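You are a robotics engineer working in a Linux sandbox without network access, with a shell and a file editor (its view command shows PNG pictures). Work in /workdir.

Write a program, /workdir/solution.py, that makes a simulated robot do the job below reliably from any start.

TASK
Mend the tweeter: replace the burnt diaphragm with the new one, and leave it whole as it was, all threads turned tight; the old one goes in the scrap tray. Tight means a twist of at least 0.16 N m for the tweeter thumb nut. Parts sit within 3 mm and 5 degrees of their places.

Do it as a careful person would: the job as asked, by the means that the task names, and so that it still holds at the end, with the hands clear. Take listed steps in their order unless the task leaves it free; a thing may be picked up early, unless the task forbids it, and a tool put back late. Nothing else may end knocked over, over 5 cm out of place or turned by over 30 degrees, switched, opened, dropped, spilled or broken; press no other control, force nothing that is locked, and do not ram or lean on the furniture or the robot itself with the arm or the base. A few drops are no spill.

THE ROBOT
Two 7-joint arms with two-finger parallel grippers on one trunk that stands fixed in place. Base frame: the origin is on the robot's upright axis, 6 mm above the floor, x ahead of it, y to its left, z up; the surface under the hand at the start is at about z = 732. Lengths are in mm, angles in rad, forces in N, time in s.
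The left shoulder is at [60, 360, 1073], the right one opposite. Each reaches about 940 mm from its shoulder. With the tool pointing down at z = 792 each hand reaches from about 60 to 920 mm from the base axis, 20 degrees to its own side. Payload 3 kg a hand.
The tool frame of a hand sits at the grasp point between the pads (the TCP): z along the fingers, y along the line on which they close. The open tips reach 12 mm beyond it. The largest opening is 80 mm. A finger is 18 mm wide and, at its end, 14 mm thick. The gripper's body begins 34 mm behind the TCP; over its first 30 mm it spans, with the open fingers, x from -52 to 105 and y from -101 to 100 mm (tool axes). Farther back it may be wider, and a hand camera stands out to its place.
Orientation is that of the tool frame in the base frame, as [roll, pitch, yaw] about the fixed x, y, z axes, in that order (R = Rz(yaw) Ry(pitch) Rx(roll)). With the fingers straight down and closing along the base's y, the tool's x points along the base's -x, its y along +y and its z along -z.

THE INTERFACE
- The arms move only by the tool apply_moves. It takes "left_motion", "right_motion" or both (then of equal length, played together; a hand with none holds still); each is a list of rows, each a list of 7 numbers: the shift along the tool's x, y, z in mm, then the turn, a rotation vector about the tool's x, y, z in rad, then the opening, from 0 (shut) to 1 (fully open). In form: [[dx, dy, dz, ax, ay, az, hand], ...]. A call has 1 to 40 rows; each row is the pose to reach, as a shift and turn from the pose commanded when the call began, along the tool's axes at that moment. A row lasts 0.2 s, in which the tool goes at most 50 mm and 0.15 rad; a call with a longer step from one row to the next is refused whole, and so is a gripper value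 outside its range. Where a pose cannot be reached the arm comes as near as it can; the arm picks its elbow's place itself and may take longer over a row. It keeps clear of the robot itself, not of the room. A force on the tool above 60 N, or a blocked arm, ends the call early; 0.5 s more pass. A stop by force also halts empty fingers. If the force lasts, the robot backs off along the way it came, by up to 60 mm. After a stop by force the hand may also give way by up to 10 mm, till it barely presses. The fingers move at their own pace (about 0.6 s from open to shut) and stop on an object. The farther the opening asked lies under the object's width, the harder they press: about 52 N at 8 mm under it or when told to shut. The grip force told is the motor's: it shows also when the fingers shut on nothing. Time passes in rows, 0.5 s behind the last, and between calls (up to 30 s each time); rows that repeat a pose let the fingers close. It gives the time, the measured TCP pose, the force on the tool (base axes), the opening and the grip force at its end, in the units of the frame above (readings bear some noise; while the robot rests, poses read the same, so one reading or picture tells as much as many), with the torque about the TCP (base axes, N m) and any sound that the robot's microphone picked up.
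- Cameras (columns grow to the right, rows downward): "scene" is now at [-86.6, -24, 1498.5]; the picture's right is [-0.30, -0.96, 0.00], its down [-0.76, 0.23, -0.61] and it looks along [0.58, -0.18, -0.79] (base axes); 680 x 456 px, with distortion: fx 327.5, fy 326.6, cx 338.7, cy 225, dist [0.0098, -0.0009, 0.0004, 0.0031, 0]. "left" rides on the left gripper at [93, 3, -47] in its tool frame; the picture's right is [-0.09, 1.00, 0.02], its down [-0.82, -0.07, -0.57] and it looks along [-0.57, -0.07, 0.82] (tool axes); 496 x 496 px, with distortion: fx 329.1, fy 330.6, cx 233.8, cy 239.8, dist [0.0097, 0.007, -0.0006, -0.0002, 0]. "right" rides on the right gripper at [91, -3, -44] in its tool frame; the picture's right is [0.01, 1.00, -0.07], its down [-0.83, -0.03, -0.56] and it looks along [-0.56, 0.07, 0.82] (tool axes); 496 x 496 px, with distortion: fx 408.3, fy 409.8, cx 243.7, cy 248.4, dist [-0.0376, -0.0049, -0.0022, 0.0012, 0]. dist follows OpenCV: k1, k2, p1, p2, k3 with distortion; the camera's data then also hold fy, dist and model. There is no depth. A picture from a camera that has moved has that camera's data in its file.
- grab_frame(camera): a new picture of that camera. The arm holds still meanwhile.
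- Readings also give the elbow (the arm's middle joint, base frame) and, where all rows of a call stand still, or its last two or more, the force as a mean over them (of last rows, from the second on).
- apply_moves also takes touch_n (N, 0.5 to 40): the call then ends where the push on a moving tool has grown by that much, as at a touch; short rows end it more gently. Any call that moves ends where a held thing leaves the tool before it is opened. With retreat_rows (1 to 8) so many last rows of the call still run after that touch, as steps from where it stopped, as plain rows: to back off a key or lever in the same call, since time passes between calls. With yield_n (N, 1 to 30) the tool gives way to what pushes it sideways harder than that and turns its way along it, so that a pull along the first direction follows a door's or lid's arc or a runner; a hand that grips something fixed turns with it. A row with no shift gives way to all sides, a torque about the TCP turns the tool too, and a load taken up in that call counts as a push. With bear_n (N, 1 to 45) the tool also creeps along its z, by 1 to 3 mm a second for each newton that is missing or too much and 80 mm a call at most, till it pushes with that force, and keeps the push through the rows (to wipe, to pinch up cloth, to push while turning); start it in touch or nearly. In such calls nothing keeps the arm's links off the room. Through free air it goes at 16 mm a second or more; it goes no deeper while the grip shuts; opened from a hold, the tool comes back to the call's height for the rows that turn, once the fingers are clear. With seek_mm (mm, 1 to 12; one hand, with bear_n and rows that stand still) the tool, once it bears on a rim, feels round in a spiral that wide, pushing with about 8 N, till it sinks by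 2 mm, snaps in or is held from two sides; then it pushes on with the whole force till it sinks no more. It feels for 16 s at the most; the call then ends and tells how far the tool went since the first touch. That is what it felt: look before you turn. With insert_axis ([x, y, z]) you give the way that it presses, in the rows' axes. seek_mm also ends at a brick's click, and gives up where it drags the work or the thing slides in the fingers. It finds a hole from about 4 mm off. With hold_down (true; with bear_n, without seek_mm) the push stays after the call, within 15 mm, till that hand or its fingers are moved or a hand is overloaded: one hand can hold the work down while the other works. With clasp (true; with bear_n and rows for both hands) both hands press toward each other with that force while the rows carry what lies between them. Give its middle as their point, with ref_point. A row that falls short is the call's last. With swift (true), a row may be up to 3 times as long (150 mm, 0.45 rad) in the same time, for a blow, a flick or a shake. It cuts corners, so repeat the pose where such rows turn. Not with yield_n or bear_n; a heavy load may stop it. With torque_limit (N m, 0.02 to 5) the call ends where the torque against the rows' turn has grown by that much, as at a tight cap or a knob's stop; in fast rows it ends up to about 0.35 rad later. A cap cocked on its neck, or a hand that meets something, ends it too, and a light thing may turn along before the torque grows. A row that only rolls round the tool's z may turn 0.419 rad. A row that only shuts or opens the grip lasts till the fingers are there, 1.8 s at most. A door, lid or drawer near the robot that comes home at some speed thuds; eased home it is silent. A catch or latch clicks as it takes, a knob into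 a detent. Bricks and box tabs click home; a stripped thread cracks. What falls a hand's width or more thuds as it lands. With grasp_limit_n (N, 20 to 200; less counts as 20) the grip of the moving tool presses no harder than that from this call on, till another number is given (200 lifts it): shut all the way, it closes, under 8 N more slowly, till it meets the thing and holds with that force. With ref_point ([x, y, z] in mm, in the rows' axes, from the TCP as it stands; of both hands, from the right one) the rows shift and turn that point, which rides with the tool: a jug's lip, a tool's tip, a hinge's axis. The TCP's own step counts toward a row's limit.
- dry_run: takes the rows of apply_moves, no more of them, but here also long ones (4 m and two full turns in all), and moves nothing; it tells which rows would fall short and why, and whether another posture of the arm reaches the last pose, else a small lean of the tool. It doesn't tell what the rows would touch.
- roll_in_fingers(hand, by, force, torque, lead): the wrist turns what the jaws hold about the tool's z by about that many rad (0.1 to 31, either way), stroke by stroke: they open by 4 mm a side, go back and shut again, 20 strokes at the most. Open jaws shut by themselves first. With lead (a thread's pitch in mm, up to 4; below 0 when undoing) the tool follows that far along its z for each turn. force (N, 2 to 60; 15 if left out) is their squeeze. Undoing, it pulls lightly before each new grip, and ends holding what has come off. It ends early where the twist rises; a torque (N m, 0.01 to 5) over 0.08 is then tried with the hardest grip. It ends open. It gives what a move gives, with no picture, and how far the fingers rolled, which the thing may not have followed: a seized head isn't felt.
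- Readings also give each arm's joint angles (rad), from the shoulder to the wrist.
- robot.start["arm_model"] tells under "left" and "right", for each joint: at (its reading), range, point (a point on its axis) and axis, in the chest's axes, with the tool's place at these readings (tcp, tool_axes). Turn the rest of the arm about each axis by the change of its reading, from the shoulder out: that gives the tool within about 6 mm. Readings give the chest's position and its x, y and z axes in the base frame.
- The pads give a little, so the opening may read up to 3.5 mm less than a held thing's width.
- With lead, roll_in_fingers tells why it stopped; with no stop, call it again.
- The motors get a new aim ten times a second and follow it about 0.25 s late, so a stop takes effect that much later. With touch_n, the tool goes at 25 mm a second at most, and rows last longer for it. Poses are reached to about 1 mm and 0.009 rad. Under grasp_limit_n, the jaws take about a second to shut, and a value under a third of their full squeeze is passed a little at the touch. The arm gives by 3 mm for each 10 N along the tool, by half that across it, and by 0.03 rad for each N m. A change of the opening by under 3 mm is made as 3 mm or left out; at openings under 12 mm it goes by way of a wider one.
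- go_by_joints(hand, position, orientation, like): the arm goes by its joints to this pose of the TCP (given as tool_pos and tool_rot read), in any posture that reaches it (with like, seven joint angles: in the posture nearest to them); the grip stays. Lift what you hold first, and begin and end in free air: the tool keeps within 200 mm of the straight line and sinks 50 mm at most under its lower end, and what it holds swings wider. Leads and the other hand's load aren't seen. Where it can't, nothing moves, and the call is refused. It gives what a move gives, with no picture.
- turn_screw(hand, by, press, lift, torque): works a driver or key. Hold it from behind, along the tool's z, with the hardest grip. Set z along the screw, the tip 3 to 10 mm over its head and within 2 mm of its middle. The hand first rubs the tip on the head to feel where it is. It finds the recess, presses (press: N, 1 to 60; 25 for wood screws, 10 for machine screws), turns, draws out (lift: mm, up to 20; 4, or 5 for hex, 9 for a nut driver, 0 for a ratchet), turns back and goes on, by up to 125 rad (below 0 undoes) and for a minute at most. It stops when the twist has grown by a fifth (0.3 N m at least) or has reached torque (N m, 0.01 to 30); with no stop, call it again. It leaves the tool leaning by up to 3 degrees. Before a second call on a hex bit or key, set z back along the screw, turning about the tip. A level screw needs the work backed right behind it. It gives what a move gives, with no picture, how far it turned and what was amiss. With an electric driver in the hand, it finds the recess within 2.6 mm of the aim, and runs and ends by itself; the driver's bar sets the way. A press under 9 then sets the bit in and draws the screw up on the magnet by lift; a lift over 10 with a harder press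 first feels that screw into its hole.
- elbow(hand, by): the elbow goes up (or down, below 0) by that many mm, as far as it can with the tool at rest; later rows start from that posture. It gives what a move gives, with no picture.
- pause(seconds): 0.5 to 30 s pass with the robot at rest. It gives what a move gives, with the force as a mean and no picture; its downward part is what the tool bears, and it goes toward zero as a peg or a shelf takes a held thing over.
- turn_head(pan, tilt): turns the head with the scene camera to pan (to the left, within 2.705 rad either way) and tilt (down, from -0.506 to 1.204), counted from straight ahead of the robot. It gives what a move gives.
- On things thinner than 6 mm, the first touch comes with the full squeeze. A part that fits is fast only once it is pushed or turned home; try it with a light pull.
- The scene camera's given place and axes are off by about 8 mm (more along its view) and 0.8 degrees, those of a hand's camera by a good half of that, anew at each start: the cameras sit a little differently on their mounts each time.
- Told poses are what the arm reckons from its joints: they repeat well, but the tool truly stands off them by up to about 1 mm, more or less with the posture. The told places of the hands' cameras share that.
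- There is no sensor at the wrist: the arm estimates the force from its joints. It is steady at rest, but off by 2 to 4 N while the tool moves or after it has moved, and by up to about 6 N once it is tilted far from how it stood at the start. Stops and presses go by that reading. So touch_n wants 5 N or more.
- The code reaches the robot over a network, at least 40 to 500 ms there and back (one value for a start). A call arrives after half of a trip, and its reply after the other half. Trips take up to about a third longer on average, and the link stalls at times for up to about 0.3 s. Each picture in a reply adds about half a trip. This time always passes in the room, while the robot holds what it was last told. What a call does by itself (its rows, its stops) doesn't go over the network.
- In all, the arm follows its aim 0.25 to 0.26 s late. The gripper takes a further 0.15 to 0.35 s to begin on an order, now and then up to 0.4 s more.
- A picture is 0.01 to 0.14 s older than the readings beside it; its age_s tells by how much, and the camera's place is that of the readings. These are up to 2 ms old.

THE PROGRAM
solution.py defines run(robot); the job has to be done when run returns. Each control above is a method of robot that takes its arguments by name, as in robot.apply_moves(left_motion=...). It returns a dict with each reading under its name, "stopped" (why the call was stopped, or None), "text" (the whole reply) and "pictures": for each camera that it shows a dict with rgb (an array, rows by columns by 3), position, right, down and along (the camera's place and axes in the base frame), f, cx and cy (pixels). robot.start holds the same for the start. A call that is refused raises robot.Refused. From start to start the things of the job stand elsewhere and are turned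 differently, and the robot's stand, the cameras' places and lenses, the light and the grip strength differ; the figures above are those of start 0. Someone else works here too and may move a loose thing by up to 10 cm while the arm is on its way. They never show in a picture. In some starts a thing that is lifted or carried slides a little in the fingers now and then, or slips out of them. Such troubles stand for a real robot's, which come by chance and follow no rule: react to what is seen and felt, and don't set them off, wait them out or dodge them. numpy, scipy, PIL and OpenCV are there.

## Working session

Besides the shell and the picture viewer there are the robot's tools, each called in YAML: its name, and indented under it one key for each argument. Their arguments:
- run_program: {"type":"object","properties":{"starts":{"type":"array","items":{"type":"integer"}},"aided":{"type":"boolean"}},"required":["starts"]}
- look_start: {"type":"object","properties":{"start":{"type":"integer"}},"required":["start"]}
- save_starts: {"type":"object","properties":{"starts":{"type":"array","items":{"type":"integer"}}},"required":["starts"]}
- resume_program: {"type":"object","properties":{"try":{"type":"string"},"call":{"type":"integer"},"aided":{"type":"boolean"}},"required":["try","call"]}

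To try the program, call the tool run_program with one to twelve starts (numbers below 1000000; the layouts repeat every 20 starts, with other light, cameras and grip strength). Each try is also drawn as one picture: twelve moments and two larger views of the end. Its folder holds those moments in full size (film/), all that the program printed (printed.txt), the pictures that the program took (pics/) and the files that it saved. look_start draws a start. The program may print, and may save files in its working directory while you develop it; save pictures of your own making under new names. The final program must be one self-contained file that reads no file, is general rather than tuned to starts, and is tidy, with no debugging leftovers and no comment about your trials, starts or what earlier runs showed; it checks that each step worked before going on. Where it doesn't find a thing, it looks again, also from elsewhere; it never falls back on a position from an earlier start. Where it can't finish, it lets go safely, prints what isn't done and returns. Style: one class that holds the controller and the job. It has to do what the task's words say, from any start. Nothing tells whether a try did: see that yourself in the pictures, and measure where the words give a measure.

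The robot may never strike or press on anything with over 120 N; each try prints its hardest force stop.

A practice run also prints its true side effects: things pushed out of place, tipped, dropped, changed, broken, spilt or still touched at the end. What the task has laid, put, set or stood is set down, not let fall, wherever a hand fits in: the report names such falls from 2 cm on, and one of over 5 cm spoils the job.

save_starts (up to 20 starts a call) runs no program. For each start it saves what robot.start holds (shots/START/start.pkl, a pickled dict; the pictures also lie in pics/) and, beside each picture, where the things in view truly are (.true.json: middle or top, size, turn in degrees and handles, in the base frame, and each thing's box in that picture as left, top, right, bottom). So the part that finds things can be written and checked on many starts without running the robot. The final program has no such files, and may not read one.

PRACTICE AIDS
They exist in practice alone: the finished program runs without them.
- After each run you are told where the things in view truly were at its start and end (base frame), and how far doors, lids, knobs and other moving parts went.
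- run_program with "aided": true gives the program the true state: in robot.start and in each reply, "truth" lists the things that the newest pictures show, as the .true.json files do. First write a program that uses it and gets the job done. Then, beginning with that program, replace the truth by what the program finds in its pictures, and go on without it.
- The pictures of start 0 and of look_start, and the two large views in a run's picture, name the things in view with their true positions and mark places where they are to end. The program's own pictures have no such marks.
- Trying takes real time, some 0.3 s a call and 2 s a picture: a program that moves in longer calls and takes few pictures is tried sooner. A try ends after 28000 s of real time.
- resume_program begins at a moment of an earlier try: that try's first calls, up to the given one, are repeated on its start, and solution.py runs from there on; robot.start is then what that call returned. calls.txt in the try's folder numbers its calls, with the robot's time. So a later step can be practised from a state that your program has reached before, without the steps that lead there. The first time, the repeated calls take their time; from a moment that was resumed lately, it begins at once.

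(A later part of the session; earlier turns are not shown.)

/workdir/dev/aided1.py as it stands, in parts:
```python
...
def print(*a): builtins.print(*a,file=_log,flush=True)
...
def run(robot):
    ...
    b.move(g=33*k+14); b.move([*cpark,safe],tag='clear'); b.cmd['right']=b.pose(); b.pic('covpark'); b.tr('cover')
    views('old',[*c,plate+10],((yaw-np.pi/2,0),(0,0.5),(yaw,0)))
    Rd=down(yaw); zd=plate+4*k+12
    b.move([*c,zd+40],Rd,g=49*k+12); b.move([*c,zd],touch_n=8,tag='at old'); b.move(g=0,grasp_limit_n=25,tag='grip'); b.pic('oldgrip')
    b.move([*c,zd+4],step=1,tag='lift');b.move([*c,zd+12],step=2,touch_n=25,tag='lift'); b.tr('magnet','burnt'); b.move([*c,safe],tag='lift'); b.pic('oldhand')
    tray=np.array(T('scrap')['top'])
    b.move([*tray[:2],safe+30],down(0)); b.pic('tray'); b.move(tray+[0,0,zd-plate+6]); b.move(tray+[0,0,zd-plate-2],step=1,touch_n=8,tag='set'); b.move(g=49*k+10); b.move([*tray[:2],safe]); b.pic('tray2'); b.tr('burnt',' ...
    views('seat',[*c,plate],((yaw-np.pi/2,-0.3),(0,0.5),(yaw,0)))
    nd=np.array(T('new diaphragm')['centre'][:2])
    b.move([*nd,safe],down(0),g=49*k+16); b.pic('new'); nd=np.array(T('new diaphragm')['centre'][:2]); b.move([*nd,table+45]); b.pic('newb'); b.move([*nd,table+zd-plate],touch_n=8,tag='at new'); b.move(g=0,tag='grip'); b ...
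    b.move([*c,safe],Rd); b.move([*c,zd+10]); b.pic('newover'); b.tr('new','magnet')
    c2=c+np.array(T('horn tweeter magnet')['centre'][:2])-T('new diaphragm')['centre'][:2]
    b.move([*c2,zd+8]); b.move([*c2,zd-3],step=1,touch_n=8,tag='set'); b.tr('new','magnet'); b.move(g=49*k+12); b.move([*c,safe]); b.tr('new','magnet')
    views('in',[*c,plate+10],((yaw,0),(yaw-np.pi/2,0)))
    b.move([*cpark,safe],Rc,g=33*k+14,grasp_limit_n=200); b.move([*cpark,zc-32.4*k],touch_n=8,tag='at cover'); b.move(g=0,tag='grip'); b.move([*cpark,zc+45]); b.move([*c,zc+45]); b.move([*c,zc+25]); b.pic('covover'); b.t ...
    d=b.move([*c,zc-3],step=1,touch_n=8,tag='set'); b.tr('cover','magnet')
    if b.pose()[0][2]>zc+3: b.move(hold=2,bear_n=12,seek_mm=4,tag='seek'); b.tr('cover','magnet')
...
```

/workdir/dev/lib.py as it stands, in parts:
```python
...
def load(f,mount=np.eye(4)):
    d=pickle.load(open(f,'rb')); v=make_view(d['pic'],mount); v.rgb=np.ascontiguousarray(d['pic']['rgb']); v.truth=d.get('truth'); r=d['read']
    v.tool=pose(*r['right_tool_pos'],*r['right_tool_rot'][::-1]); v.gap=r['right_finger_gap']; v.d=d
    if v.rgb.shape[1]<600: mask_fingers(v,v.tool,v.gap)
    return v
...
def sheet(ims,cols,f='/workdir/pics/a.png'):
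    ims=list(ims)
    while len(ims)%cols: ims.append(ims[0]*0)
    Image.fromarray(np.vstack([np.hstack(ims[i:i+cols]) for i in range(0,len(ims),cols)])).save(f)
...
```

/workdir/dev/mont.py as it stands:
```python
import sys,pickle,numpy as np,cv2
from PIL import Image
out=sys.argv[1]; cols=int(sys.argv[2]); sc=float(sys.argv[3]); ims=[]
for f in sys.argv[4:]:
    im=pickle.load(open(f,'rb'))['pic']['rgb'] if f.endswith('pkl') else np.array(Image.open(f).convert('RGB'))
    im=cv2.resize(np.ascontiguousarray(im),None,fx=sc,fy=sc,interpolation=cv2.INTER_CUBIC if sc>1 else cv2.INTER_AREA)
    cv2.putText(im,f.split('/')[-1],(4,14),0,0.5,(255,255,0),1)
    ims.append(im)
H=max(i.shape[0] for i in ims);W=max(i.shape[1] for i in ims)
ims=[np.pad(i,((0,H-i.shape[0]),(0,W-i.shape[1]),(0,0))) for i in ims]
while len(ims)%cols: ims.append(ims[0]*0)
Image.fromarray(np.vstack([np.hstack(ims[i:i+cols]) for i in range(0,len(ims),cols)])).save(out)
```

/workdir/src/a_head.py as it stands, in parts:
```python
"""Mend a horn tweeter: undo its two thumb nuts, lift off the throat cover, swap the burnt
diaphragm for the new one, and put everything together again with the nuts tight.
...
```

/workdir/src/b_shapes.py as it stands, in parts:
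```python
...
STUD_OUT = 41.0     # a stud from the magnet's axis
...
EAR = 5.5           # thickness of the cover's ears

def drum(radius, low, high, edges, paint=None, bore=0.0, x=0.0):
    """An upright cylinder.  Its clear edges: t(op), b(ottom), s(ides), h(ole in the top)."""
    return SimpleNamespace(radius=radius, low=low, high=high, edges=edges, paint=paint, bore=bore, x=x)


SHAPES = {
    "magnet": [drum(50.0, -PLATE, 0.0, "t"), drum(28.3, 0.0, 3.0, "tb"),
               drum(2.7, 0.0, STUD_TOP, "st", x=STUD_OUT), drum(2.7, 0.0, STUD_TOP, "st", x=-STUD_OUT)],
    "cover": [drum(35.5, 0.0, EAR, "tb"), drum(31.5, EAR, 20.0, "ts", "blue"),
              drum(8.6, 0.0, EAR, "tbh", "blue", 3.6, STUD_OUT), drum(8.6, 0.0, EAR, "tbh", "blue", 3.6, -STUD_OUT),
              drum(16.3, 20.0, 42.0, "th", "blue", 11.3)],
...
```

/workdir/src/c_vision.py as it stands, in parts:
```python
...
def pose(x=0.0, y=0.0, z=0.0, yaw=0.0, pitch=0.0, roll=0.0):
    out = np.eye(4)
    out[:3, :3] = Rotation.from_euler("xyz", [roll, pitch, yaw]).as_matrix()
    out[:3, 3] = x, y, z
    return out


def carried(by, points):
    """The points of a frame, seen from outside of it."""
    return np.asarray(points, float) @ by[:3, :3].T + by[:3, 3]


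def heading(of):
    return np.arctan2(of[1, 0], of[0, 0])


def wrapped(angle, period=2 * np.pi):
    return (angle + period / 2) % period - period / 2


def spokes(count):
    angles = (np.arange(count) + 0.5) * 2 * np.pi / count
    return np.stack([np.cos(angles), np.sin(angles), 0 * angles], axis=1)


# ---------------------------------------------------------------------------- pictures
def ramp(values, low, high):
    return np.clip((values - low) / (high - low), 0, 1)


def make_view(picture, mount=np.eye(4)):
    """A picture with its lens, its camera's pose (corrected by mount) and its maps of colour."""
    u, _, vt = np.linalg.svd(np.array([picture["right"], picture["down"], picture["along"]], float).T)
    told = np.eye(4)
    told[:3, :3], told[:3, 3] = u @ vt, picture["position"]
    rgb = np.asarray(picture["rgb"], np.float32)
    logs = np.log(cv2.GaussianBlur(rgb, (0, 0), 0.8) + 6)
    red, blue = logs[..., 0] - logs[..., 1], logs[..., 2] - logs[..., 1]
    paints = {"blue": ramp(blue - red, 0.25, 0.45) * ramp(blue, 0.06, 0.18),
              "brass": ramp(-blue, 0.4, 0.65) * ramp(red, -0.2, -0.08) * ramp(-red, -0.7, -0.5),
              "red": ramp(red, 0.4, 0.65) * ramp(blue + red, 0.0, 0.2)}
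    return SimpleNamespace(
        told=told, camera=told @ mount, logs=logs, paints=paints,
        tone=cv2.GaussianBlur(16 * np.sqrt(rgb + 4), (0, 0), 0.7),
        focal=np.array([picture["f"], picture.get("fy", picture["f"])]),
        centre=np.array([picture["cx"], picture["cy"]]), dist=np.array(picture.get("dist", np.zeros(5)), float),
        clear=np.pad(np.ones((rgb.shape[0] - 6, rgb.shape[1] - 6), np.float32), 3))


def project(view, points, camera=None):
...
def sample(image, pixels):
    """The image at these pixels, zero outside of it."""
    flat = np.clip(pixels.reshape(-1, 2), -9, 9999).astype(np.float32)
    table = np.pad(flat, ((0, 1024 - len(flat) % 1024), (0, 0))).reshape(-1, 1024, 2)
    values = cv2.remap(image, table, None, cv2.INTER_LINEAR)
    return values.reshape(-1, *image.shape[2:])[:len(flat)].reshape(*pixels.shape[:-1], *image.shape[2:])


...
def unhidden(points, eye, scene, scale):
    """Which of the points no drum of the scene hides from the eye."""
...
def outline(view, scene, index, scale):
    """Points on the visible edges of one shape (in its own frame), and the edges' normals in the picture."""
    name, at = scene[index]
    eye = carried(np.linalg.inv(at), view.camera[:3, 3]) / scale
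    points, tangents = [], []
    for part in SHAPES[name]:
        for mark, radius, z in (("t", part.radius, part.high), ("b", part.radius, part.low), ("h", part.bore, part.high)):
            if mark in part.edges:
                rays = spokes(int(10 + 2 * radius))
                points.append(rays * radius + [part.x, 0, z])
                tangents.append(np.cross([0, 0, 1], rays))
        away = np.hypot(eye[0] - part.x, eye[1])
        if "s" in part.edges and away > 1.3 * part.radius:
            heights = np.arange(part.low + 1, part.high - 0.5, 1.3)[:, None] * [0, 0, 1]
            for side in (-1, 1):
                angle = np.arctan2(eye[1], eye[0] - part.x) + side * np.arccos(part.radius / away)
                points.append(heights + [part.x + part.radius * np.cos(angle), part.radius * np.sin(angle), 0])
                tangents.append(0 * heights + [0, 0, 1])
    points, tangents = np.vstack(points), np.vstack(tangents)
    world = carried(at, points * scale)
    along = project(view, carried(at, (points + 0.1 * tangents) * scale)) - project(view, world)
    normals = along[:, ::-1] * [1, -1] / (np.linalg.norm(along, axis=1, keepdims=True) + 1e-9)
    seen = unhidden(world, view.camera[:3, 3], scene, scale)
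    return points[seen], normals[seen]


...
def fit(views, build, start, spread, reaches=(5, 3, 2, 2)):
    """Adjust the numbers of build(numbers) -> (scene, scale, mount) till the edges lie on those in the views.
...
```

```bash
cd /workdir && python - <<'E'
s=open('src/c_vision.py').read()
s=s.replace('''def spokes(count):
    angles = (np.arange(count) + 0.5) * 2 * np.pi / count''','''def spokes(count, first=0.0):
    angles = first + np.arange(count) * 2 * np.pi / count''')
s=s.replace("rays = spokes(int(10 + 2 * radius))","rays = spokes(int(10 + 2 * radius), -heading(at))")
s=s.replace('''    return SimpleNamespace(
        told=told, camera=told @ mount, logs=logs, paints=paints,
        tone=cv2.GaussianBlur(16 * np.sqrt(rgb + 4), (0, 0), 0.7),
''','''    tone = cv2.GaussianBlur(16 * np.sqrt(rgb + 4), (0, 0), 0.7)
    dy, dx = np.gradient(tone, axis=(0, 1))
    tensor = np.stack([dx * dx - dy * dy, 2 * dx * dy, dx * dx + dy * dy], axis=-1).sum(axis=2)
    return SimpleNamespace(
        told=told, camera=told @ mount, logs=logs, paints=paints, tone=tone,
        grain=cv2.GaussianBlur(tensor[..., :2] / (tensor[..., 2:] + 25), (0, 0), 1.5),
''')
s+='''

def skin(view, scene, index, scale):
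    """The visible painted points of one shape, in the base frame."""
    name, at = scene[index]
    rings = [np.empty((0, 3))]
    for part in SHAPES[name]:
        if part.painted:
            rays = spokes(int(8 + part.radius), -heading(at))
            rings += [rays * (part.radius - 2.5) + [part.x, 0, part.high],
                      rays * part.radius + [part.x, 0, (part.low + part.high) / 2]]
    world = carried(at, np.vstack(rings) * scale)
    return world[unhidden(world, view.camera[:3, 3], scene, scale)]


def painted_share(view, scene, index, scale, shifts=np.zeros((1, 3))):
    """The share of one shape that shows its own colour, for each shift of the scene."""
    pixels = project(view, skin(view, scene, index, scale) + shifts[:, None])
    if not pixels.size:
        return np.zeros(len(shifts))
    clear = sample(view.clear, pixels)
    return (sample(view.paints[scene[index][0]], pixels) * clear).sum(axis=1) / np.maximum(clear.sum(axis=1), 0.4 * clear.shape[1])


def likeness(view, scene, scale, shifts=np.zeros((1, 3))):
    """How well edges and colours agree with the view, for each shift of the scene."""
    edges, colours = [], []
    for index, (_, at) in enumerate(scene):
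        points, normals = outline(view, scene, index, scale)
        pixels = project(view, carried(at, points * scale) + shifts[:, None])
        doubled = np.stack([normals[:, 0] ** 2 - normals[:, 1] ** 2, 2 * normals.prod(axis=1)], axis=1)
        edges.append((sample(view.grain, pixels) * doubled).sum(axis=2) * sample(view.clear, pixels))
        colours.append(painted_share(view, scene, index, scale, shifts))
    return np.hstack(edges).mean(axis=1) + 0.4 * np.mean(colours, axis=0)


def placed(parts, at):
    return [(name, at @ within) for name, within in parts]


def search(view, parts, guess, scale, reach, swing=0.0):
    """The likeliest pose of a group of shapes within reach and swing of the guess, and its likeness."""
    steps = np.arange(-reach, reach + 0.1, 1.5)
    grid = np.stack(np.meshgrid(steps, steps, [0.0]), axis=-1).reshape(-1, 3) @ guess[:3, :3].T
    shifted = pose(*grid[likeness(view, placed(parts, guess), scale, grid).argmax()]) @ guess
    turned = [shifted @ pose(yaw=yaw) for yaw in np.linspace(-swing, swing, 2 * int(swing / 0.04) + 1)]
    merits = [likeness(view, placed(parts, at), scale)[0] for at in turned]
    return turned[np.argmax(merits)], max(merits)
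'''
s=s.replace('paints = {"blue":','paints = {"cover":').replace('"brass": ramp','"nut": ramp').replace('"red": ramp','"diaphragm": ramp')
open('src/c_vision.py','w').write(s)
s=open('src/b_shapes.py').read()
s=s.replace('paint=None','painted=False').replace('paint=paint','painted=painted').replace('"blue"','True').replace('"brass"','True').replace('"red"','True')
open('src/b_shapes.py','w').write(s)
E
cat > dev/t2.py <<'E'
from lib import *
from scipy.optimize import least_squares
def whole(k,a=.7,b=.7): return [('magnet',pose()),('cover',pose()),('nut',pose(STUD_OUT*k,0,EAR*k+a)),('nut',pose(-STUD_OUT*k,0,EAR*k+b))]
def single(v,guess,ks,reach,swing):
    at,m,k=max(((*search(v,whole(k)[:2],guess,k,reach),k) for k in ks),key=lambda r:r[1])
    at,m=search(v,whole(k),at,k,1.5,swing)
    mount=np.linalg.inv(v.told)@v.camera
    b=lambda n:(placed(whole(n[4],*n[5:7]),at@pose(*n[:4])),n[4],mount)
    n,q=fit([v],b,[0,0,0,0,k,.7,.7],[3,3,.01,.1,.05,1,1])
    return at@pose(*n[:4]),n[4],m,q
def tw(n): return placed(whole(n[4],*n[5:7]),pose(*n[:4])),n[4],pose(*n[7:13])
L=np.vstack([spokes(4)*50,[[0,0,42]]])
if __name__=='__main__':
  cal={}; rng=np.random.default_rng(0)
  for r in sorted(glob.glob('../runs/00[89]_*')):
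    V=[load(f) for f in glob.glob(r+'/x_far.pkl')+sorted(glob.glob(r+'/x_tw?.pkl'))]
    t=V[0].truth['horn tweeter magnet'][0]; k0=t['size'][0]/100
    n0=np.r_[t['centre'][:2],t['centre'][2]+7*k0,np.radians(t['yaw']),k0]
    t=time.time(); at=pose(*n0[:3]+rng.uniform(-10,10,3)); S=[]; k=1.1
    for i,v in enumerate(V):
        at,k,m,q=single(v,at,k+np.arange(-.12,.13,.04),21,np.pi/2 if i==0 else .15); S.append((at,k,m,q))
    sp=np.array([20,20,20,.2,.2,1,1,4,4,4,.008,.008,.008]); st=np.r_[at[:3,3],heading(at),k,.7,.7,np.zeros(6)]
    def res(n): return np.r_[np.concatenate([(project(v,carried(pose(*n[:4]),L*n[4]),v.told@pose(*n[7:]))-project(v,carried(s[0],L*s[1]),v.told)).ravel() for v,s in zip(V,S)]),(n-st)/sp]
    ls=least_squares(res,st,x_scale=sp); n1=ls.x
    n,q=fit(V,tw,n1,sp/10,(3,2,2)); cal[r]=n1
    def sh(n): d=n[:5]-n0; d[3]=wrapped(d[3],np.pi); return d*[1,1,1,57,100]
    print(r[-7:],np.array([s[2] for s in S]),'rms',np.round(np.sqrt((ls.fun**2).mean()),2),sh(n1),n1[7:]*[1,1,1,1e3,1e3,1e3],'|',sh(n),n[5:7],q,round(time.time()-t,1))
  pickle.dump(cal,open('cal.pkl','wb'))
E
cd dev && python t2.py
```

```text
_start0 [0.68 0.8  0.8 ] rms 0.35 [ 0.58  0.25  0.27 -0.06  0.77] [ 5.44  0.01  0.25 -0.76  1.43  0.05] | [ 0.63  0.24  0.65 -0.11  0.78] [0.77 0.72] [0.96 0.79 0.87 0.9 ] 1.8
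_start5 [0.7  0.77 0.78] rms 0.31 [ 0.43  1.21 -0.33  0.92 -0.69] [ 4.7   2.19  0.3  -0.22  1.5  -0.74] | [ 0.46  1.27 -0.38  0.82 -0.62] [0.7  0.66] [0.98 0.83 0.95 0.93] 1.6
start41 [0.76 0.77 0.75 0.8  0.79 0.82] rms 0.35 [ 0.46  0.22  0.61 -0.44 -3.15] [-0.4  -7.82 -1.79  0.22 -0.23  4.87] | [ 0.45  0.2  -0.   -0.48 -2.74] [0.64 0.59] [0.96 0.84 0.92 0.92] 2.8
start42 [0.74 0.69 0.72 0.68 0.76 0.75] rms 0.58 [ 0.29 -0.78  2.92  0.5  -1.16] [ 3.16  5.11 -2.34 -2.63  4.48 -9.64] | [ 0.3  -0.74  2.48  0.53 -0.86] [0.74 0.61] [0.92 0.81 0.92 0.88] 2.8
start47 [0.8  0.77 0.8  0.7  0.81 0.77] rms 0.48 [-0.4  -0.31  0.36  0.72 -1.59] [ 2.95 -4.51  0.63 -6.15 10.13  2.6 ] | [-0.39 -0.26  0.23  0.74 -1.48] [0.62 0.76] [0.94 0.85 0.94 0.89] 2.8
start48 [0.79 0.72 0.79 0.71 0.73 0.8 ] rms 0.46 [ 0.1  -0.72 -0.35 -0.5   1.9 ] [-2.98  1.83  5.3   5.78 -9.65  3.62] | [ 0.09 -0.72 -0.27 -0.41  1.72] [0.65 0.73] [0.95 0.81 0.88 0.92] 2.8
start49 [0.81 0.73 0.74 0.68 0.84 0.75] rms 0.52 [ 0.69 -0.32  0.6   0.17  1.26] [ 3.34  2.89  3.09 -6.88  8.42 -2.56] | [ 0.66 -0.34  0.64  0.24  1.05] [0.8  0.65] [0.89 0.76 0.8  0.8 ] 2.6
start50 [0.76 0.75 0.74 0.74 0.79 0.71] rms 0.68 [ 0.26 -0.57  1.07 -0.52 -1.83] [-0.82  2.34 -2.14  2.85  0.08 -8.55] | [ 0.19 -0.63  0.76 -0.35 -1.54] [0.81 0.65] [0.88 0.7  0.73 0.78] 2.8
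start51 [0.79 0.72 0.78 0.78 0.77 0.81] rms 0.41 [ 0.03 -0.4   0.37  0.18 -1.49] [ 3.45  1.02  0.3  -0.95  2.93 -2.27] | [-0.02 -0.43  0.27  0.24 -1.42] [0.68 0.64] [0.91 0.79 0.86 0.89] 2.7
start53 [0.78 0.73 0.75 0.72 0.84 0.77] rms 0.42 [-0.22  0.37  0.65  0.37 -2.21] [-3.65 -5.09 -0.61 -0.04  2.33  0.82] | [-0.26  0.34  0.4   0.51 -2.08] [0.69 0.62] [0.92 0.81 0.88 0.89] 2.7
start55 [0.79 0.67 0.77 0.74 0.72 0.72] rms 0.44 [ 1.17 -1.85  1.07 -0.01 -1.82] [ 0.71  0.6  -0.46  0.92 -3.38 -0.13] | [ 1.2  -1.78  1.27 -0.09 -1.78] [0.63 0.85] [0.94 0.8  0.9  0.84] 2.7
start56 [0.76 0.71 0.77 0.77 0.73 0.75] rms 0.55 [-0.67 -0.75  0.51  0.09 -0.55] [ 6.62  3.06  1.33 -4.68  6.09 -3.36] | [-0.64 -0.68  0.56 -0.07 -0.5 ] [0.85 0.62] [0.94 0.77 0.79 0.87] 2.7
start57 [0.74 0.66 0.7  0.66 0.77 0.74] rms 0.34 [-0.1   0.56  0.59 -0.14 -2.23] [ 6.59 -1.18 -1.75  0.53  0.38  2.07] | [-0.16  0.58  0.36  0.04 -1.99] [0.89 0.59] [0.95 0.87 0.83 0.93] 2.7
start59 [0.8  0.73 0.77 0.85 0.84 0.78] rms 0.6 [ 0.45 -0.03 -0.53 -0.37 -0.41] [ 1.23 -0.43  0.88 -1.67 -2.57 -1.16] | [ 0.48 -0.06 -0.89 -0.6  -0.43] [0.78 0.63] [0.84 0.75 0.71 0.76] 2.8
```

```bash
cd /workdir/dev && cat > t3.py <<'E'
from t2 import *
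import json
import matplotlib; matplotlib.use('Agg')
E
python -c "import matplotlib" 2>&1; cat > t3.py <<'E'
from t2 import *
import json
cal=pickle.load(open('cal.pkl','rb'))
S=800
def canvas():
    im=np.full((S,S,3),255,np.uint8)
    for g in np.arange(-2,2.01,.5):
        p=int(S/2+g*S/4.4); cv2.line(im,(p,0),(p,S),(210,210,210)); cv2.line(im,(0,p),(S,p),(210,210,210)); cv2.putText(im,str(g),(p,12),0,.4,(0,0,0)); cv2.putText(im,str(-g),(0,p),0,.4,(0,0,0))
    return im
def plot(im,v,P,col):
    u=project(v,P); u=u[sample(v.clear,u)>.99]
    if not len(u): return
    l=sample(v.logs,u)
    for a in l: cv2.circle(im,(int(S/2+(a[0]-a[1])*S/4.4),int(S/2-(a[2]-a[1])*S/4.4)),0,col,-1)
C={'cover':(0,0,255),'nut':(230,140,0),'diaphragm':(255,0,0)}
A=canvas(); B=canvas()
def allp(im,v,n,T):
    sc,k,_=tw(n); b=n[2]-PLATE*k
    if 'new diaphragm' in T: sc=sc+[('diaphragm',pose(*T['new diaphragm'][0]['centre'][:2],b))]
    P=spokes(30)*75*k+[n[0],n[1],b]; plot(im,v,P[unhidden(P,v.camera[:3,3],sc,k)],(0,160,0))
    P=spokes(30)*45*k+n[:3]; plot(im,v,P[unhidden(P,v.camera[:3,3],sc,k)],(90,90,90))
    if 'scrap tray' in T: plot(im,v,spokes(30)*30+[*T['scrap tray'][0]['centre'][:2],b+8],(200,0,200))
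    for i,(nm,at) in enumerate(sc):
        if nm in C: plot(im,v,skin(v,sc,i,k),C[nm])
for r,n in cal.items():
    for f in glob.glob(r+'/x_far.pkl')+glob.glob(r+'/x_tw?.pkl')+(glob.glob(r+'/x_new.pkl')+glob.glob(r+'/x_newb.pkl') if '009' in r else []):
        v=load(f,pose(*n[7:])); allp(A,v,n,v.truth)
for s in range(40):
    d=pickle.load(open(f'../shots/{s}/start.pkl','rb')); v=make_view(d['pictures']['scene']); t=json.load(open(f'../shots/{s}/pics/000_scene.true.json'))
    if isinstance(t,dict): t=t['things']
    T={}
    for x in t: x.setdefault('centre',x.get('top')); T.setdefault(x['name'],[]).append(x)
    m=T['horn tweeter magnet'][0]; k=m['size'][0]/100
    at,_=search(v,whole(k),pose(*m['centre'][:2],m['centre'][2]+7*k,np.radians(m['yaw'])),k,36)
    v.camera[:2,3]-=at[:2,3]-m['centre'][:2]
    print(s,at[:2,3]-m['centre'][:2],round(_,2),end='; ')
    allp(B,v,np.r_[m['centre'][:2],m['centre'][2]+7*k,np.radians(m['yaw']),k,.7,.7,np.zeros(6)],T)
sheet([A,B],2)
E
sed -i "s/v.truth=d.get('truth');/v.truth=d.get('truth'); [x.setdefault('centre',x.get('top')) for l in (v.truth or {}).values() for x in l];/" lib.py; python t3.py
```

```text
Traceback (most recent call last):
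  File "<string>", line 1, in <module>
    import matplotlib
ModuleNotFoundError: No module named 'matplotlib'
0 [-16.73  -5.12] 0.52; 1 [-5.93  5.49] 0.54; 2 [ 6.5  -1.67] 0.56; 3 [-8.25 -7.  ] 0.52; 4 [ 8.93 -3.55] 0.53; 5 [-3.5   5.72] 0.48; 6 [ 6.08 -4.64] 0.48; 7 [4.08 6.29] 0.49; 8 [-7.56  3.85] 0.46; 9 [-19.86   2.44] 0.48; 10 [ 5.44 20.5 ] 0.47; 11 [-26.46  -4.46] 0.49; 12 [-13.81  -5.86] 0.4; 13 [ 0.08 15.66] 0.44; 14 [17.49 -5.19] 0.51; 15 [ 14.16 -13.49] 0.49; 16 [3.86 4.6 ] 0.47; 17 [-28.03  10.69] 0.47; 18 [ 6.16 -0.54] 0.51; 19 [-16.38  -9.22] 0.41; 20 [ 8.7  -3.79] 0.51; 21 [-9.48  0.42] 0.56; 22 [-8.76  3.64] 0.49; 23 [12.37 10.5 ] 0.59; 24 [15.14 17.18] 0.6; 25 [-5.88  1.91] 0.46; 26 [-16.08  -2.17] 0.48; 27 [10.31  7.61] 0.49; 28 [-7.6  -0.89] 0.53; 29 [ 2.12 -5.81] 0.6; 30 [ 5.07 15.77] 0.47; 31 [-18.97  -0.48] 0.48; 32 [3.76 6.49] 0.53; 33 [23.39 -5.58] 0.48; 34 [23.35 13.65] 0.52; 35 [-13.38 -12.04] 0.43; 36 [ 2.67 -6.15] 0.49; 37 [-2.26 -8.45] 0.38; 38 [-4.99 -6.86] 0.47; 39 [-4.29  4.45] 0.42; 
```

View /workdir/pics/a.png

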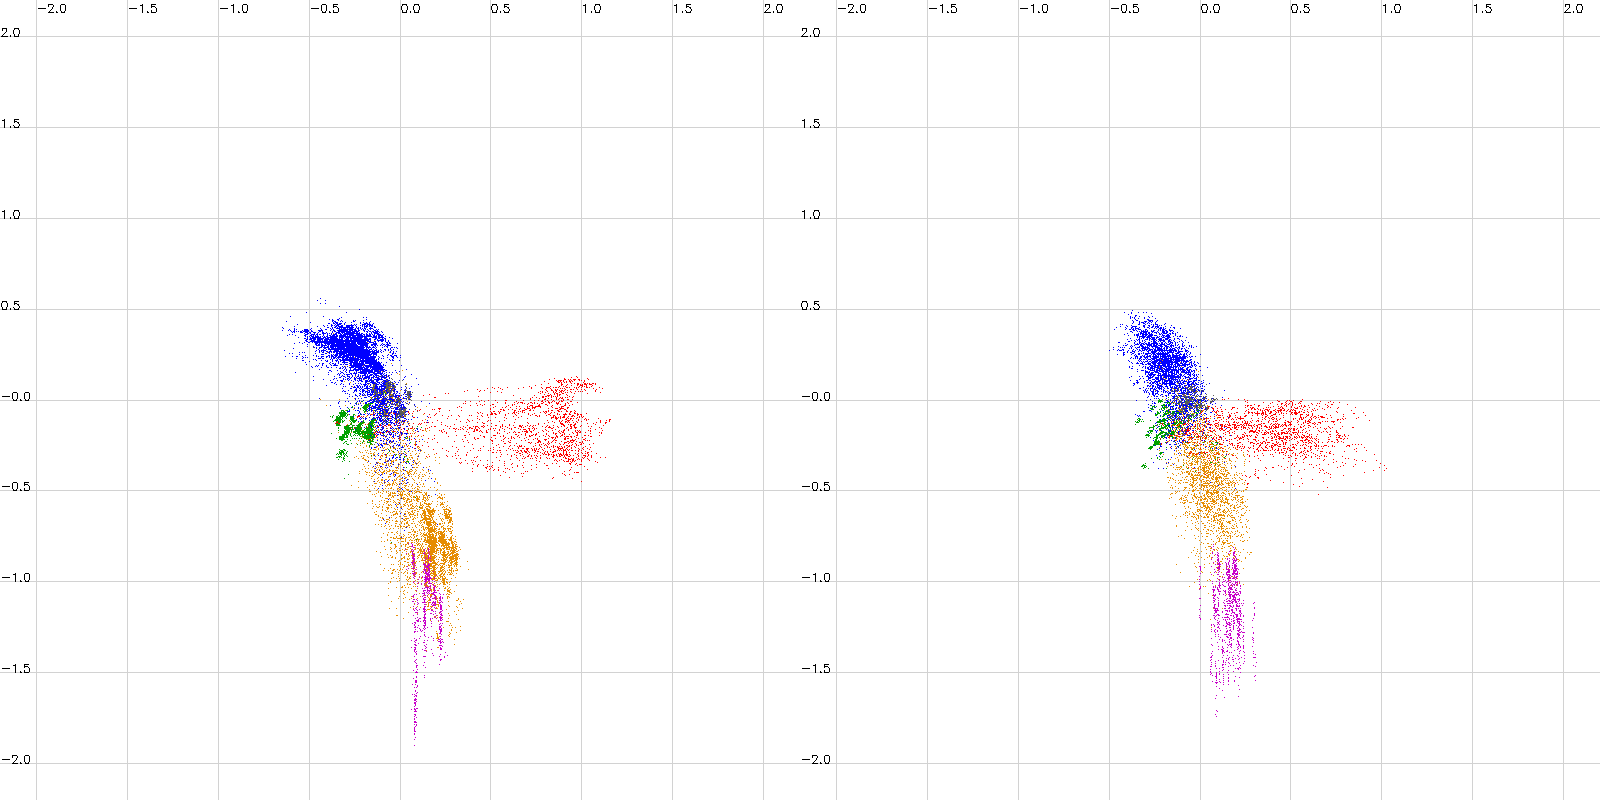

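```bash
cd /workdir && cat > src/d_map.py <<'E'


# ---------------------------------------------------------------------------- the bench from above
CELL = 4.0
CELLS = np.stack(np.meshgrid(np.arange(200, 1000, CELL), np.arange(-680, 320, CELL), indexing="ij"), axis=-1)


def from_above(view, image, z):
    """An image of the view as a map over CELLS, taking all that it shows to lie at height z."""
    return sample(image, project(view, np.dstack([CELLS, np.full(CELLS.shape[:2], z)])))


def ring_mean(chart, inner, outer):
    """For each cell the mean over the cells from inner to outer mm away."""
    steps = np.arange(-int(outer / CELL), int(outer / CELL) + 1) * CELL
    away = np.hypot(*np.meshgrid(steps, steps))
    ring = (away >= inner) & (away <= outer)
    return cv2.filter2D(np.float32(chart), -1, np.float32(ring / ring.sum()), borderType=cv2.BORDER_CONSTANT)


def away_from(place):
    return np.linalg.norm(CELLS - place[:2], axis=-1)


def bare_mat(view, bench):
    """The cells in which the work mat shows: the largest patch of the commonest green."""
    logs = cv2.GaussianBlur(from_above(view, view.logs, bench), (0, 0), 1.0)
    colour = np.dstack([logs[..., 0] - logs[..., 1], logs[..., 2] - logs[..., 1], 0.1 * logs[..., 1]])
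    green = np.minimum(-colour[..., 0], 0.1 - colour[..., 1]) * np.exp(logs[..., 1])
    middle = CELLS.reshape(-1, 2)[ring_mean(green, 0, 200).argmax()]
    alike = np.linalg.norm(colour - np.median(colour[away_from(middle) < 200], axis=0), axis=-1) < 0.075
    patches, _ = ndimage.label(ndimage.binary_opening(ndimage.median_filter(alike, 3), iterations=2))
    return patches == 1 + np.bincount(patches.ravel(), minlength=2)[1:].argmax()


def peaks(merit, least, apart):
    """The best places of a map, best first."""
    places = []
    while merit.max() > least and len(places) < 4:
        places.append(CELLS.reshape(-1, 2)[merit.argmax()])
        merit = merit * (away_from(places[-1]) > apart)
    return places
E
python - <<'E'
s=open('/workdir/src/c_vision.py').read()
a=s.index('    paints = {'); b=s.index('    tone = ')
s=s[:a]+'''    yellow = ramp(-blue, 0.35, 0.6) * ramp(red, -0.2, -0.08) * ramp(-red, -0.65, -0.45)
    paints = {"cover": ramp(blue - red, 0.2, 0.4) * ramp(blue, 0.04, 0.16), "nut": yellow, "tray": yellow,
              "diaphragm": ramp(red, 0.25, 0.5) * ramp(blue + red, 0.0, 0.25)}
'''+s[b:]
open('/workdir/src/c_vision.py','w').write(s)
E
cd dev; cat > t4.py <<'E'
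from lib import *
import json
ims=[]
def shots():
    for s in range(40):
        d=pickle.load(open(f'../shots/{s}/start.pkl','rb')); v=make_view(d['pictures']['scene']); v.rgb=d['pictures']['scene']['rgb']; t=json.load(open(f'../shots/{s}/pics/000_scene.true.json'))
        if isinstance(t,dict): t=t['things']
        v.truth={}
        for x in t: x.setdefault('centre',x.get('top')); v.truth.setdefault(x['name'],[]).append(x)
        yield s,v
    for f in sorted(glob.glob('../runs/009*/x_scene.pkl')): yield int(f.split('start')[1][:2]),load(f)
if __name__=='__main__':
  for s,v in shots():
    mat=bare_mat(v,737); im=np.ascontiguousarray(from_above(v,np.ascontiguousarray(v.rgb),737))
    im[mat^ndimage.binary_erosion(mat)]=(255,0,255); out=[]
    for kind,name,r,h in (('cover','throat cover',35,50),('diaphragm','new diaphragm',28,12),('tray','scrap tray',50,15)):
        p=from_above(v,v.paints[kind],737+h)
        m=(ring_mean(p,0,r)-ring_mean(p,r+25,r+45))*ring_mean(mat,r+30,r+70)
        P=peaks(m,.02,r+40); t=v.truth[name][0]['centre'][:2]
        out.append(f"{np.linalg.norm(P[0]-t):3.0f} "+' '.join(f"{m[away_from(q)<1][0]:.2f}" for q in P).ljust(15))
    print(s,out)
    im=np.ascontiguousarray(im[::-1,::-1]); cv2.putText(im,str(s),(2,12),0,.5,(255,255,0)); ims.append(im)
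  sheet(ims,8)
E
python t4.py
```

```text
0 [' 16 0.63 0.25 0.09 ', ' 12 0.19 0.02      ', ' 10 0.88 0.07 0.05 0.05']
1 ['  4 0.58 0.18 0.17 ', '  8 0.33 0.11      ', ' 10 0.97 0.06 0.03 0.03']
2 [' 21 0.60 0.23 0.17 ', ' 13 0.46           ', ' 21 0.91 0.09 0.06 0.05']
3 ['  6 0.49 0.21 0.14 ', '  6 0.48           ', ' 13 0.92 0.05 0.03 ']
4 [' 37 0.47 0.09 0.05 ', ' 14 0.40           ', ' 26 0.91 0.11 0.09 0.06']
5 ['  6 0.58 0.14 0.14 ', '  6 0.06 0.06 0.02 ', ' 12 0.95 0.08 0.05 0.04']
6 [' 25 0.48 0.07 0.06 0.02', ' 13 0.48           ', ' 22 0.85 0.12 0.12 0.06']
7 [' 18 0.58 0.21 0.18 0.07', ' 11 0.22           ', ' 20 0.87 0.10 0.09 0.06']
8 ['  3 0.67 0.23 0.16 0.05', '  3 0.29 0.11 0.03 ', '  6 0.93 0.03      ']
9 [' 24 0.48 0.11 0.10 ', ' 29 0.42 0.02      ', ' 19 0.82 0.07 0.03 0.02']
10 [' 27 0.57 0.14 0.13 0.03', ' 18 0.48 0.03      ', ' 30 0.45 0.06 0.05 0.03']
11 [' 13 0.73 0.22 0.18 ', ' 20 0.31 0.05 0.03 ', ' 18 0.91 0.05 0.03 0.03']
12 [' 17 0.60 0.17 0.16 0.03', ' 15 0.22 0.11 0.04 ', ' 15 0.84 0.03      ']
13 [' 19 0.74 0.23 0.20 ', ' 26 0.19 0.03      ', ' 17 0.93 0.05      ']
14 ['  4 0.57 0.13 0.13 ', '  9 0.40           ', ' 25 0.60 0.17 0.10 0.09']
15 [' 22 0.63 0.27 0.22 ', ' 10 0.48           ', ' 20 0.80 0.07 0.04 0.04']
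16 [' 13 0.59 0.17 0.15 ', '  7 0.41 0.04 0.03 ', '  8 0.90 0.05      ']
17 [' 36 0.68 0.30 0.11 ', ' 31 0.42 0.10 0.02 ', ' 20 0.89 0.05 0.04 0.02']
18 [' 19 0.69           ', ' 11 0.27           ', ' 19 0.78 0.06 0.04 0.03']
19 [' 12 0.50 0.10 0.08 ', ' 12 0.42 0.04      ', ' 12 0.63 0.06 0.03 0.03']
20 [' 12 0.65 0.20 0.10 ', '  7 0.15           ', ' 20 0.85 0.06 0.04 0.03']
21 ['  4 0.60 0.20 0.17 ', ' 10 0.36 0.03 0.02 ', '  8 0.95 0.06 0.03 0.02']
22 ['  1 0.32 0.08 0.07 ', '  9 0.41           ', '  3 0.93 0.11 0.06 0.03']
23 [' 17 0.43 0.19 0.18 ', ' 16 0.44 0.04      ', ' 22 0.93 0.07 0.03 0.02']
24 [' 44 0.58 0.16 0.16 0.06', ' 20 0.40 0.10      ', ' 27 0.90 0.09 0.05 0.04']
25 ['  3 0.58 0.08 0.08 ', '  3 0.16 0.03      ', ' 14 0.93 0.07 0.04 0.04']
26 ['  6 0.64 0.24 0.20 ', ' 11 0.39 0.10      ', '  2 0.88 0.05 0.03 0.02']
27 [' 23 0.53 0.17 0.15 ', ' 20 0.36 0.10 0.06 ', ' 28 0.86 0.06 0.03 0.02']
28 ['  3 0.61 0.18 0.12 0.03', '  4 0.24 0.09 0.03 ', '  4 0.92 0.05      ']
29 ['  6 0.49 0.12 0.08 ', ' 10 0.44 0.06      ', ' 12 0.83 0.07 0.07 0.05']
30 [' 26 0.68 0.25 0.20 0.07', ' 18 0.46           ', ' 26 0.47 0.04 0.03 0.03']
31 ['  8 0.70 0.16 0.14 ', '  8 0.24 0.02      ', '  7 0.88 0.08 0.04 0.03']
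32 ['  9 0.68 0.23 0.19 0.07', '  4 0.21 0.08      ', '  9 0.85 0.05 0.03 0.03']
33 [' 18 0.69 0.18 0.17 0.04', ' 19 0.21 0.05 0.03 ', ' 34 0.89 0.06 0.03 0.02']
34 [' 25 0.62 0.21 0.12 0.02', ' 24 0.35 0.05      ', ' 30 0.66 0.05 0.04 0.03']
35 [' 18 0.18 0.03      ', ' 22 0.19 0.05      ', ' 28 0.41           ']
36 [' 11 0.68 0.19 0.17 0.02', '  6 0.46 0.05 0.03 ', ' 17 0.88 0.05 0.03 0.02']
37 [' 13 0.75 0.30 0.11 0.02', '  6 0.21           ', ' 11 0.76 0.03      ']
38 ['  7 0.61 0.12 0.05 ', '  4 0.32 0.04 0.02 ', '  9 0.91 0.07 0.04 0.03']
39 [' 13 0.67 0.17 0.16 ', '  8 0.41           ', ' 14 0.58 0.11 0.09 0.06']
41 [' 11 0.60 0.20 0.18 ', ' 11 0.28 0.11      ', ' 21 0.97 0.05 0.02 ']
42 [' 17 0.70 0.30 0.22 0.06', '  6 0.37 0.11 0.05 ', ' 17 0.93 0.03 0.03 ']
47 [' 18 0.68 0.27 0.21 0.20', ' 15 0.25 0.06      ', ' 18 0.92 0.04      ']
48 ['  3 0.56 0.09 0.06 ', '  3 0.23 0.03      ', ' 10 0.92 0.08 0.08 0.06']
49 ['  8 0.52 0.21 0.17 ', ' 13 0.47 0.03      ', '  8 0.83 0.06 0.04 0.03']
50 [' 13 0.55 0.12 0.11 0.03', '  9 0.49 0.03      ', ' 30 0.51 0.05 0.03 0.03']
51 [' 12 0.72 0.20 0.18 ', '  4 0.31           ', ' 14 0.91 0.03 0.02 ']
53 [' 13 0.73 0.25 0.19 ', ' 29 0.09 0.08 0.02 ', ' 10 0.93 0.03      ']
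55 [' 21 0.61 0.22 0.18 0.03', ' 12 0.34 0.09 0.04 ', ' 18 0.83 0.05 0.03 ']
56 [' 14 0.47 0.06 0.04 ', ' 18 0.53 0.08 0.04 ', ' 11 0.91 0.05 0.04 0.02']
57 ['  6 0.66 0.24 0.09 ', '  7 0.44           ', ' 21 0.88 0.15 0.14 0.08']
59 ['  9 0.66 0.30 0.20 ', '  9 0.47 0.11 0.03 ', ' 14 0.64 0.04 0.02 ']
```

View /workdir/pics/a.png

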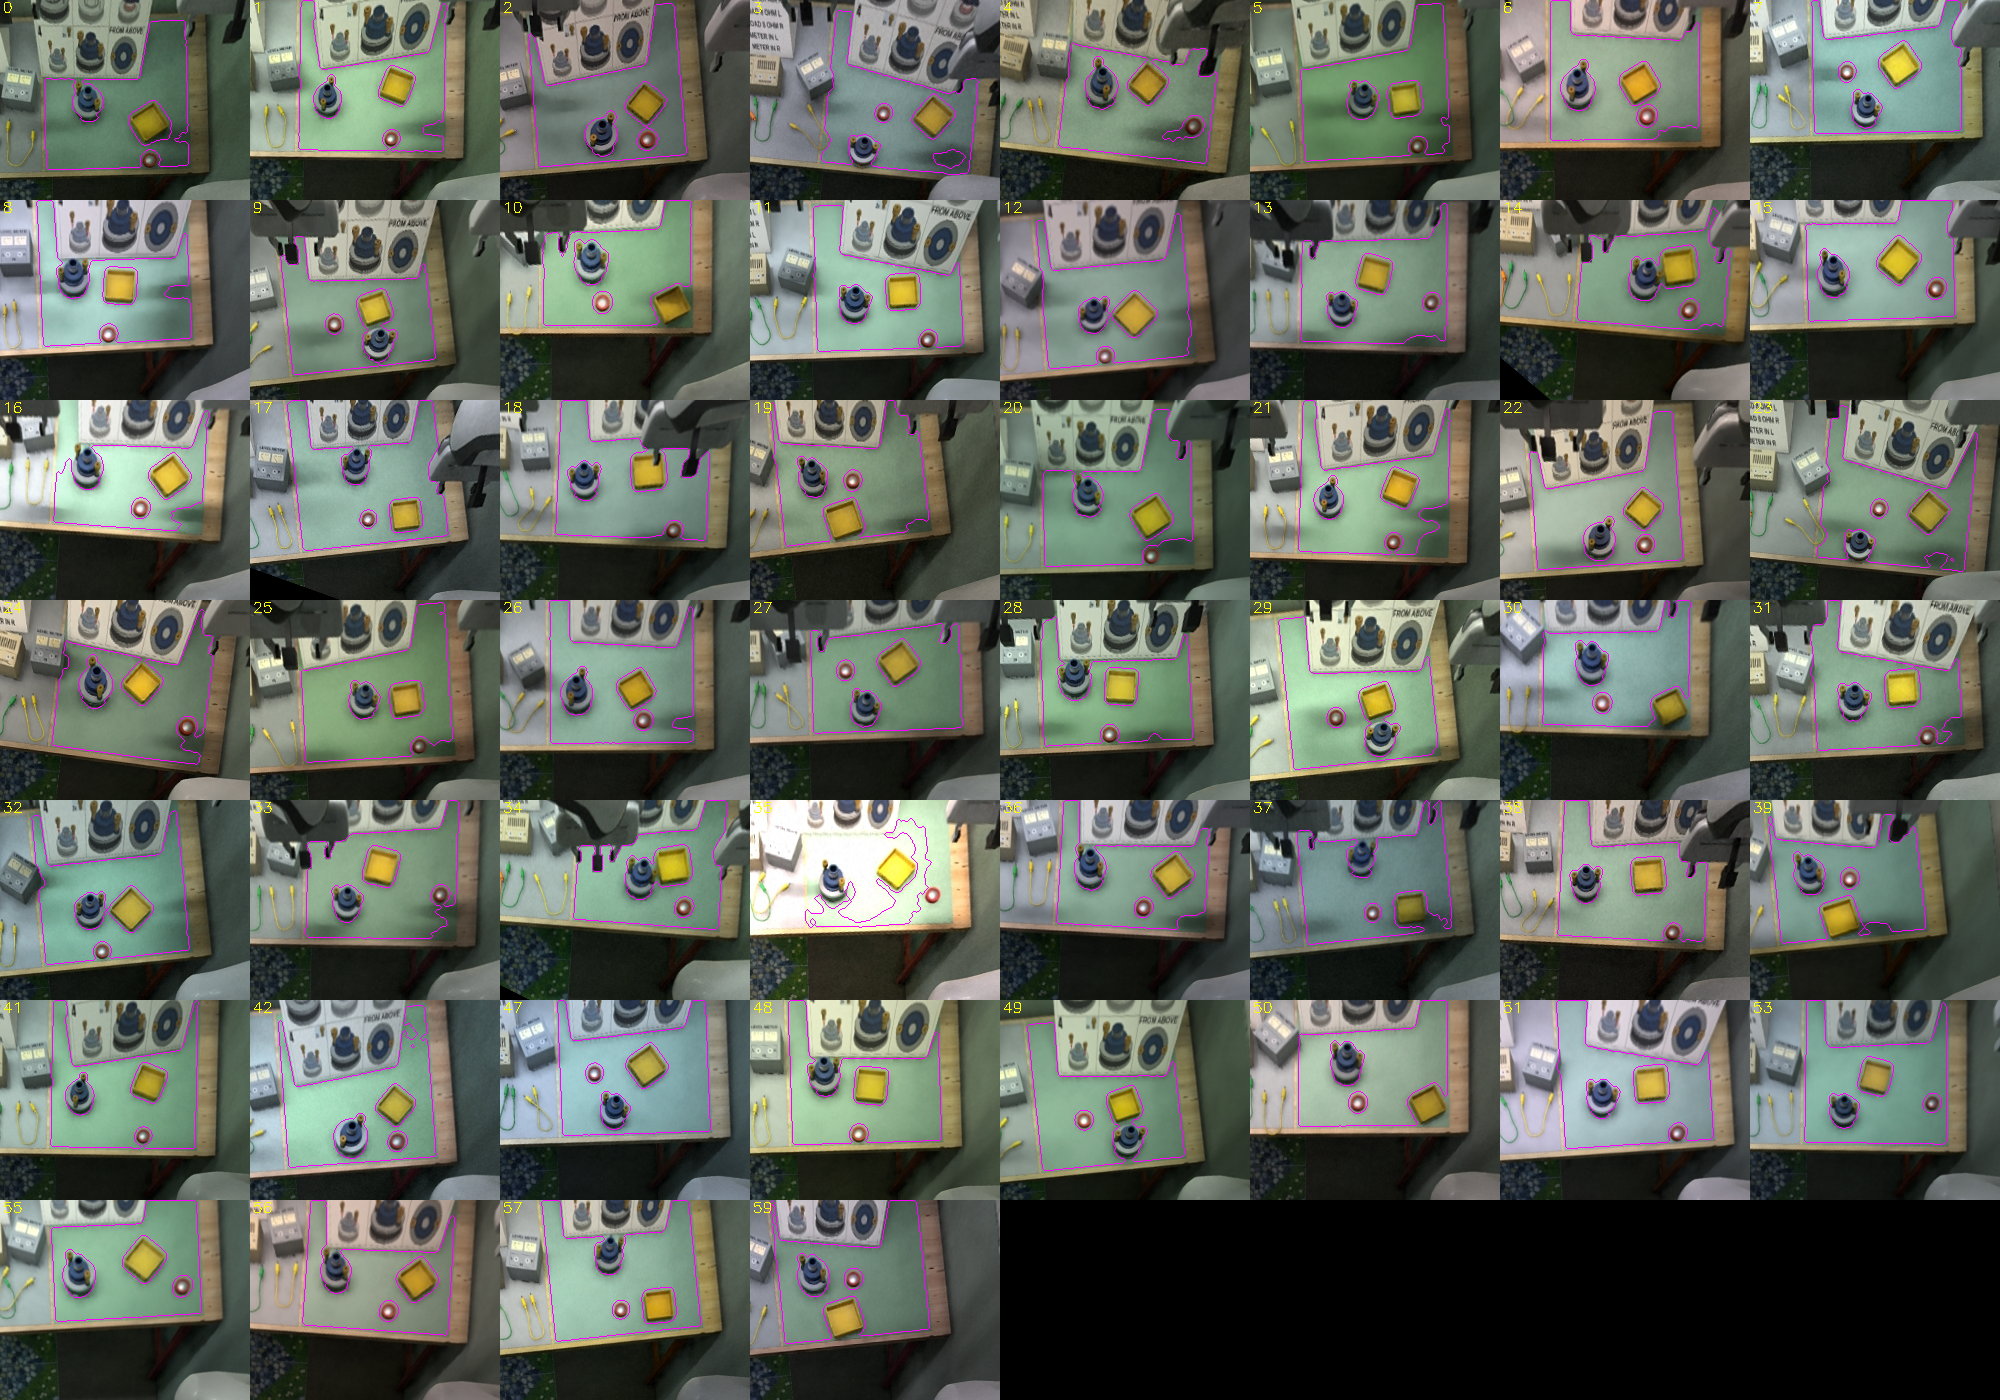

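```bash
cd /workdir && python dev/mont.py pics/a.png 3 0.9 shots/{35,16}/pics/000_{scene,left,right}.png
```

```text
(no output)
```

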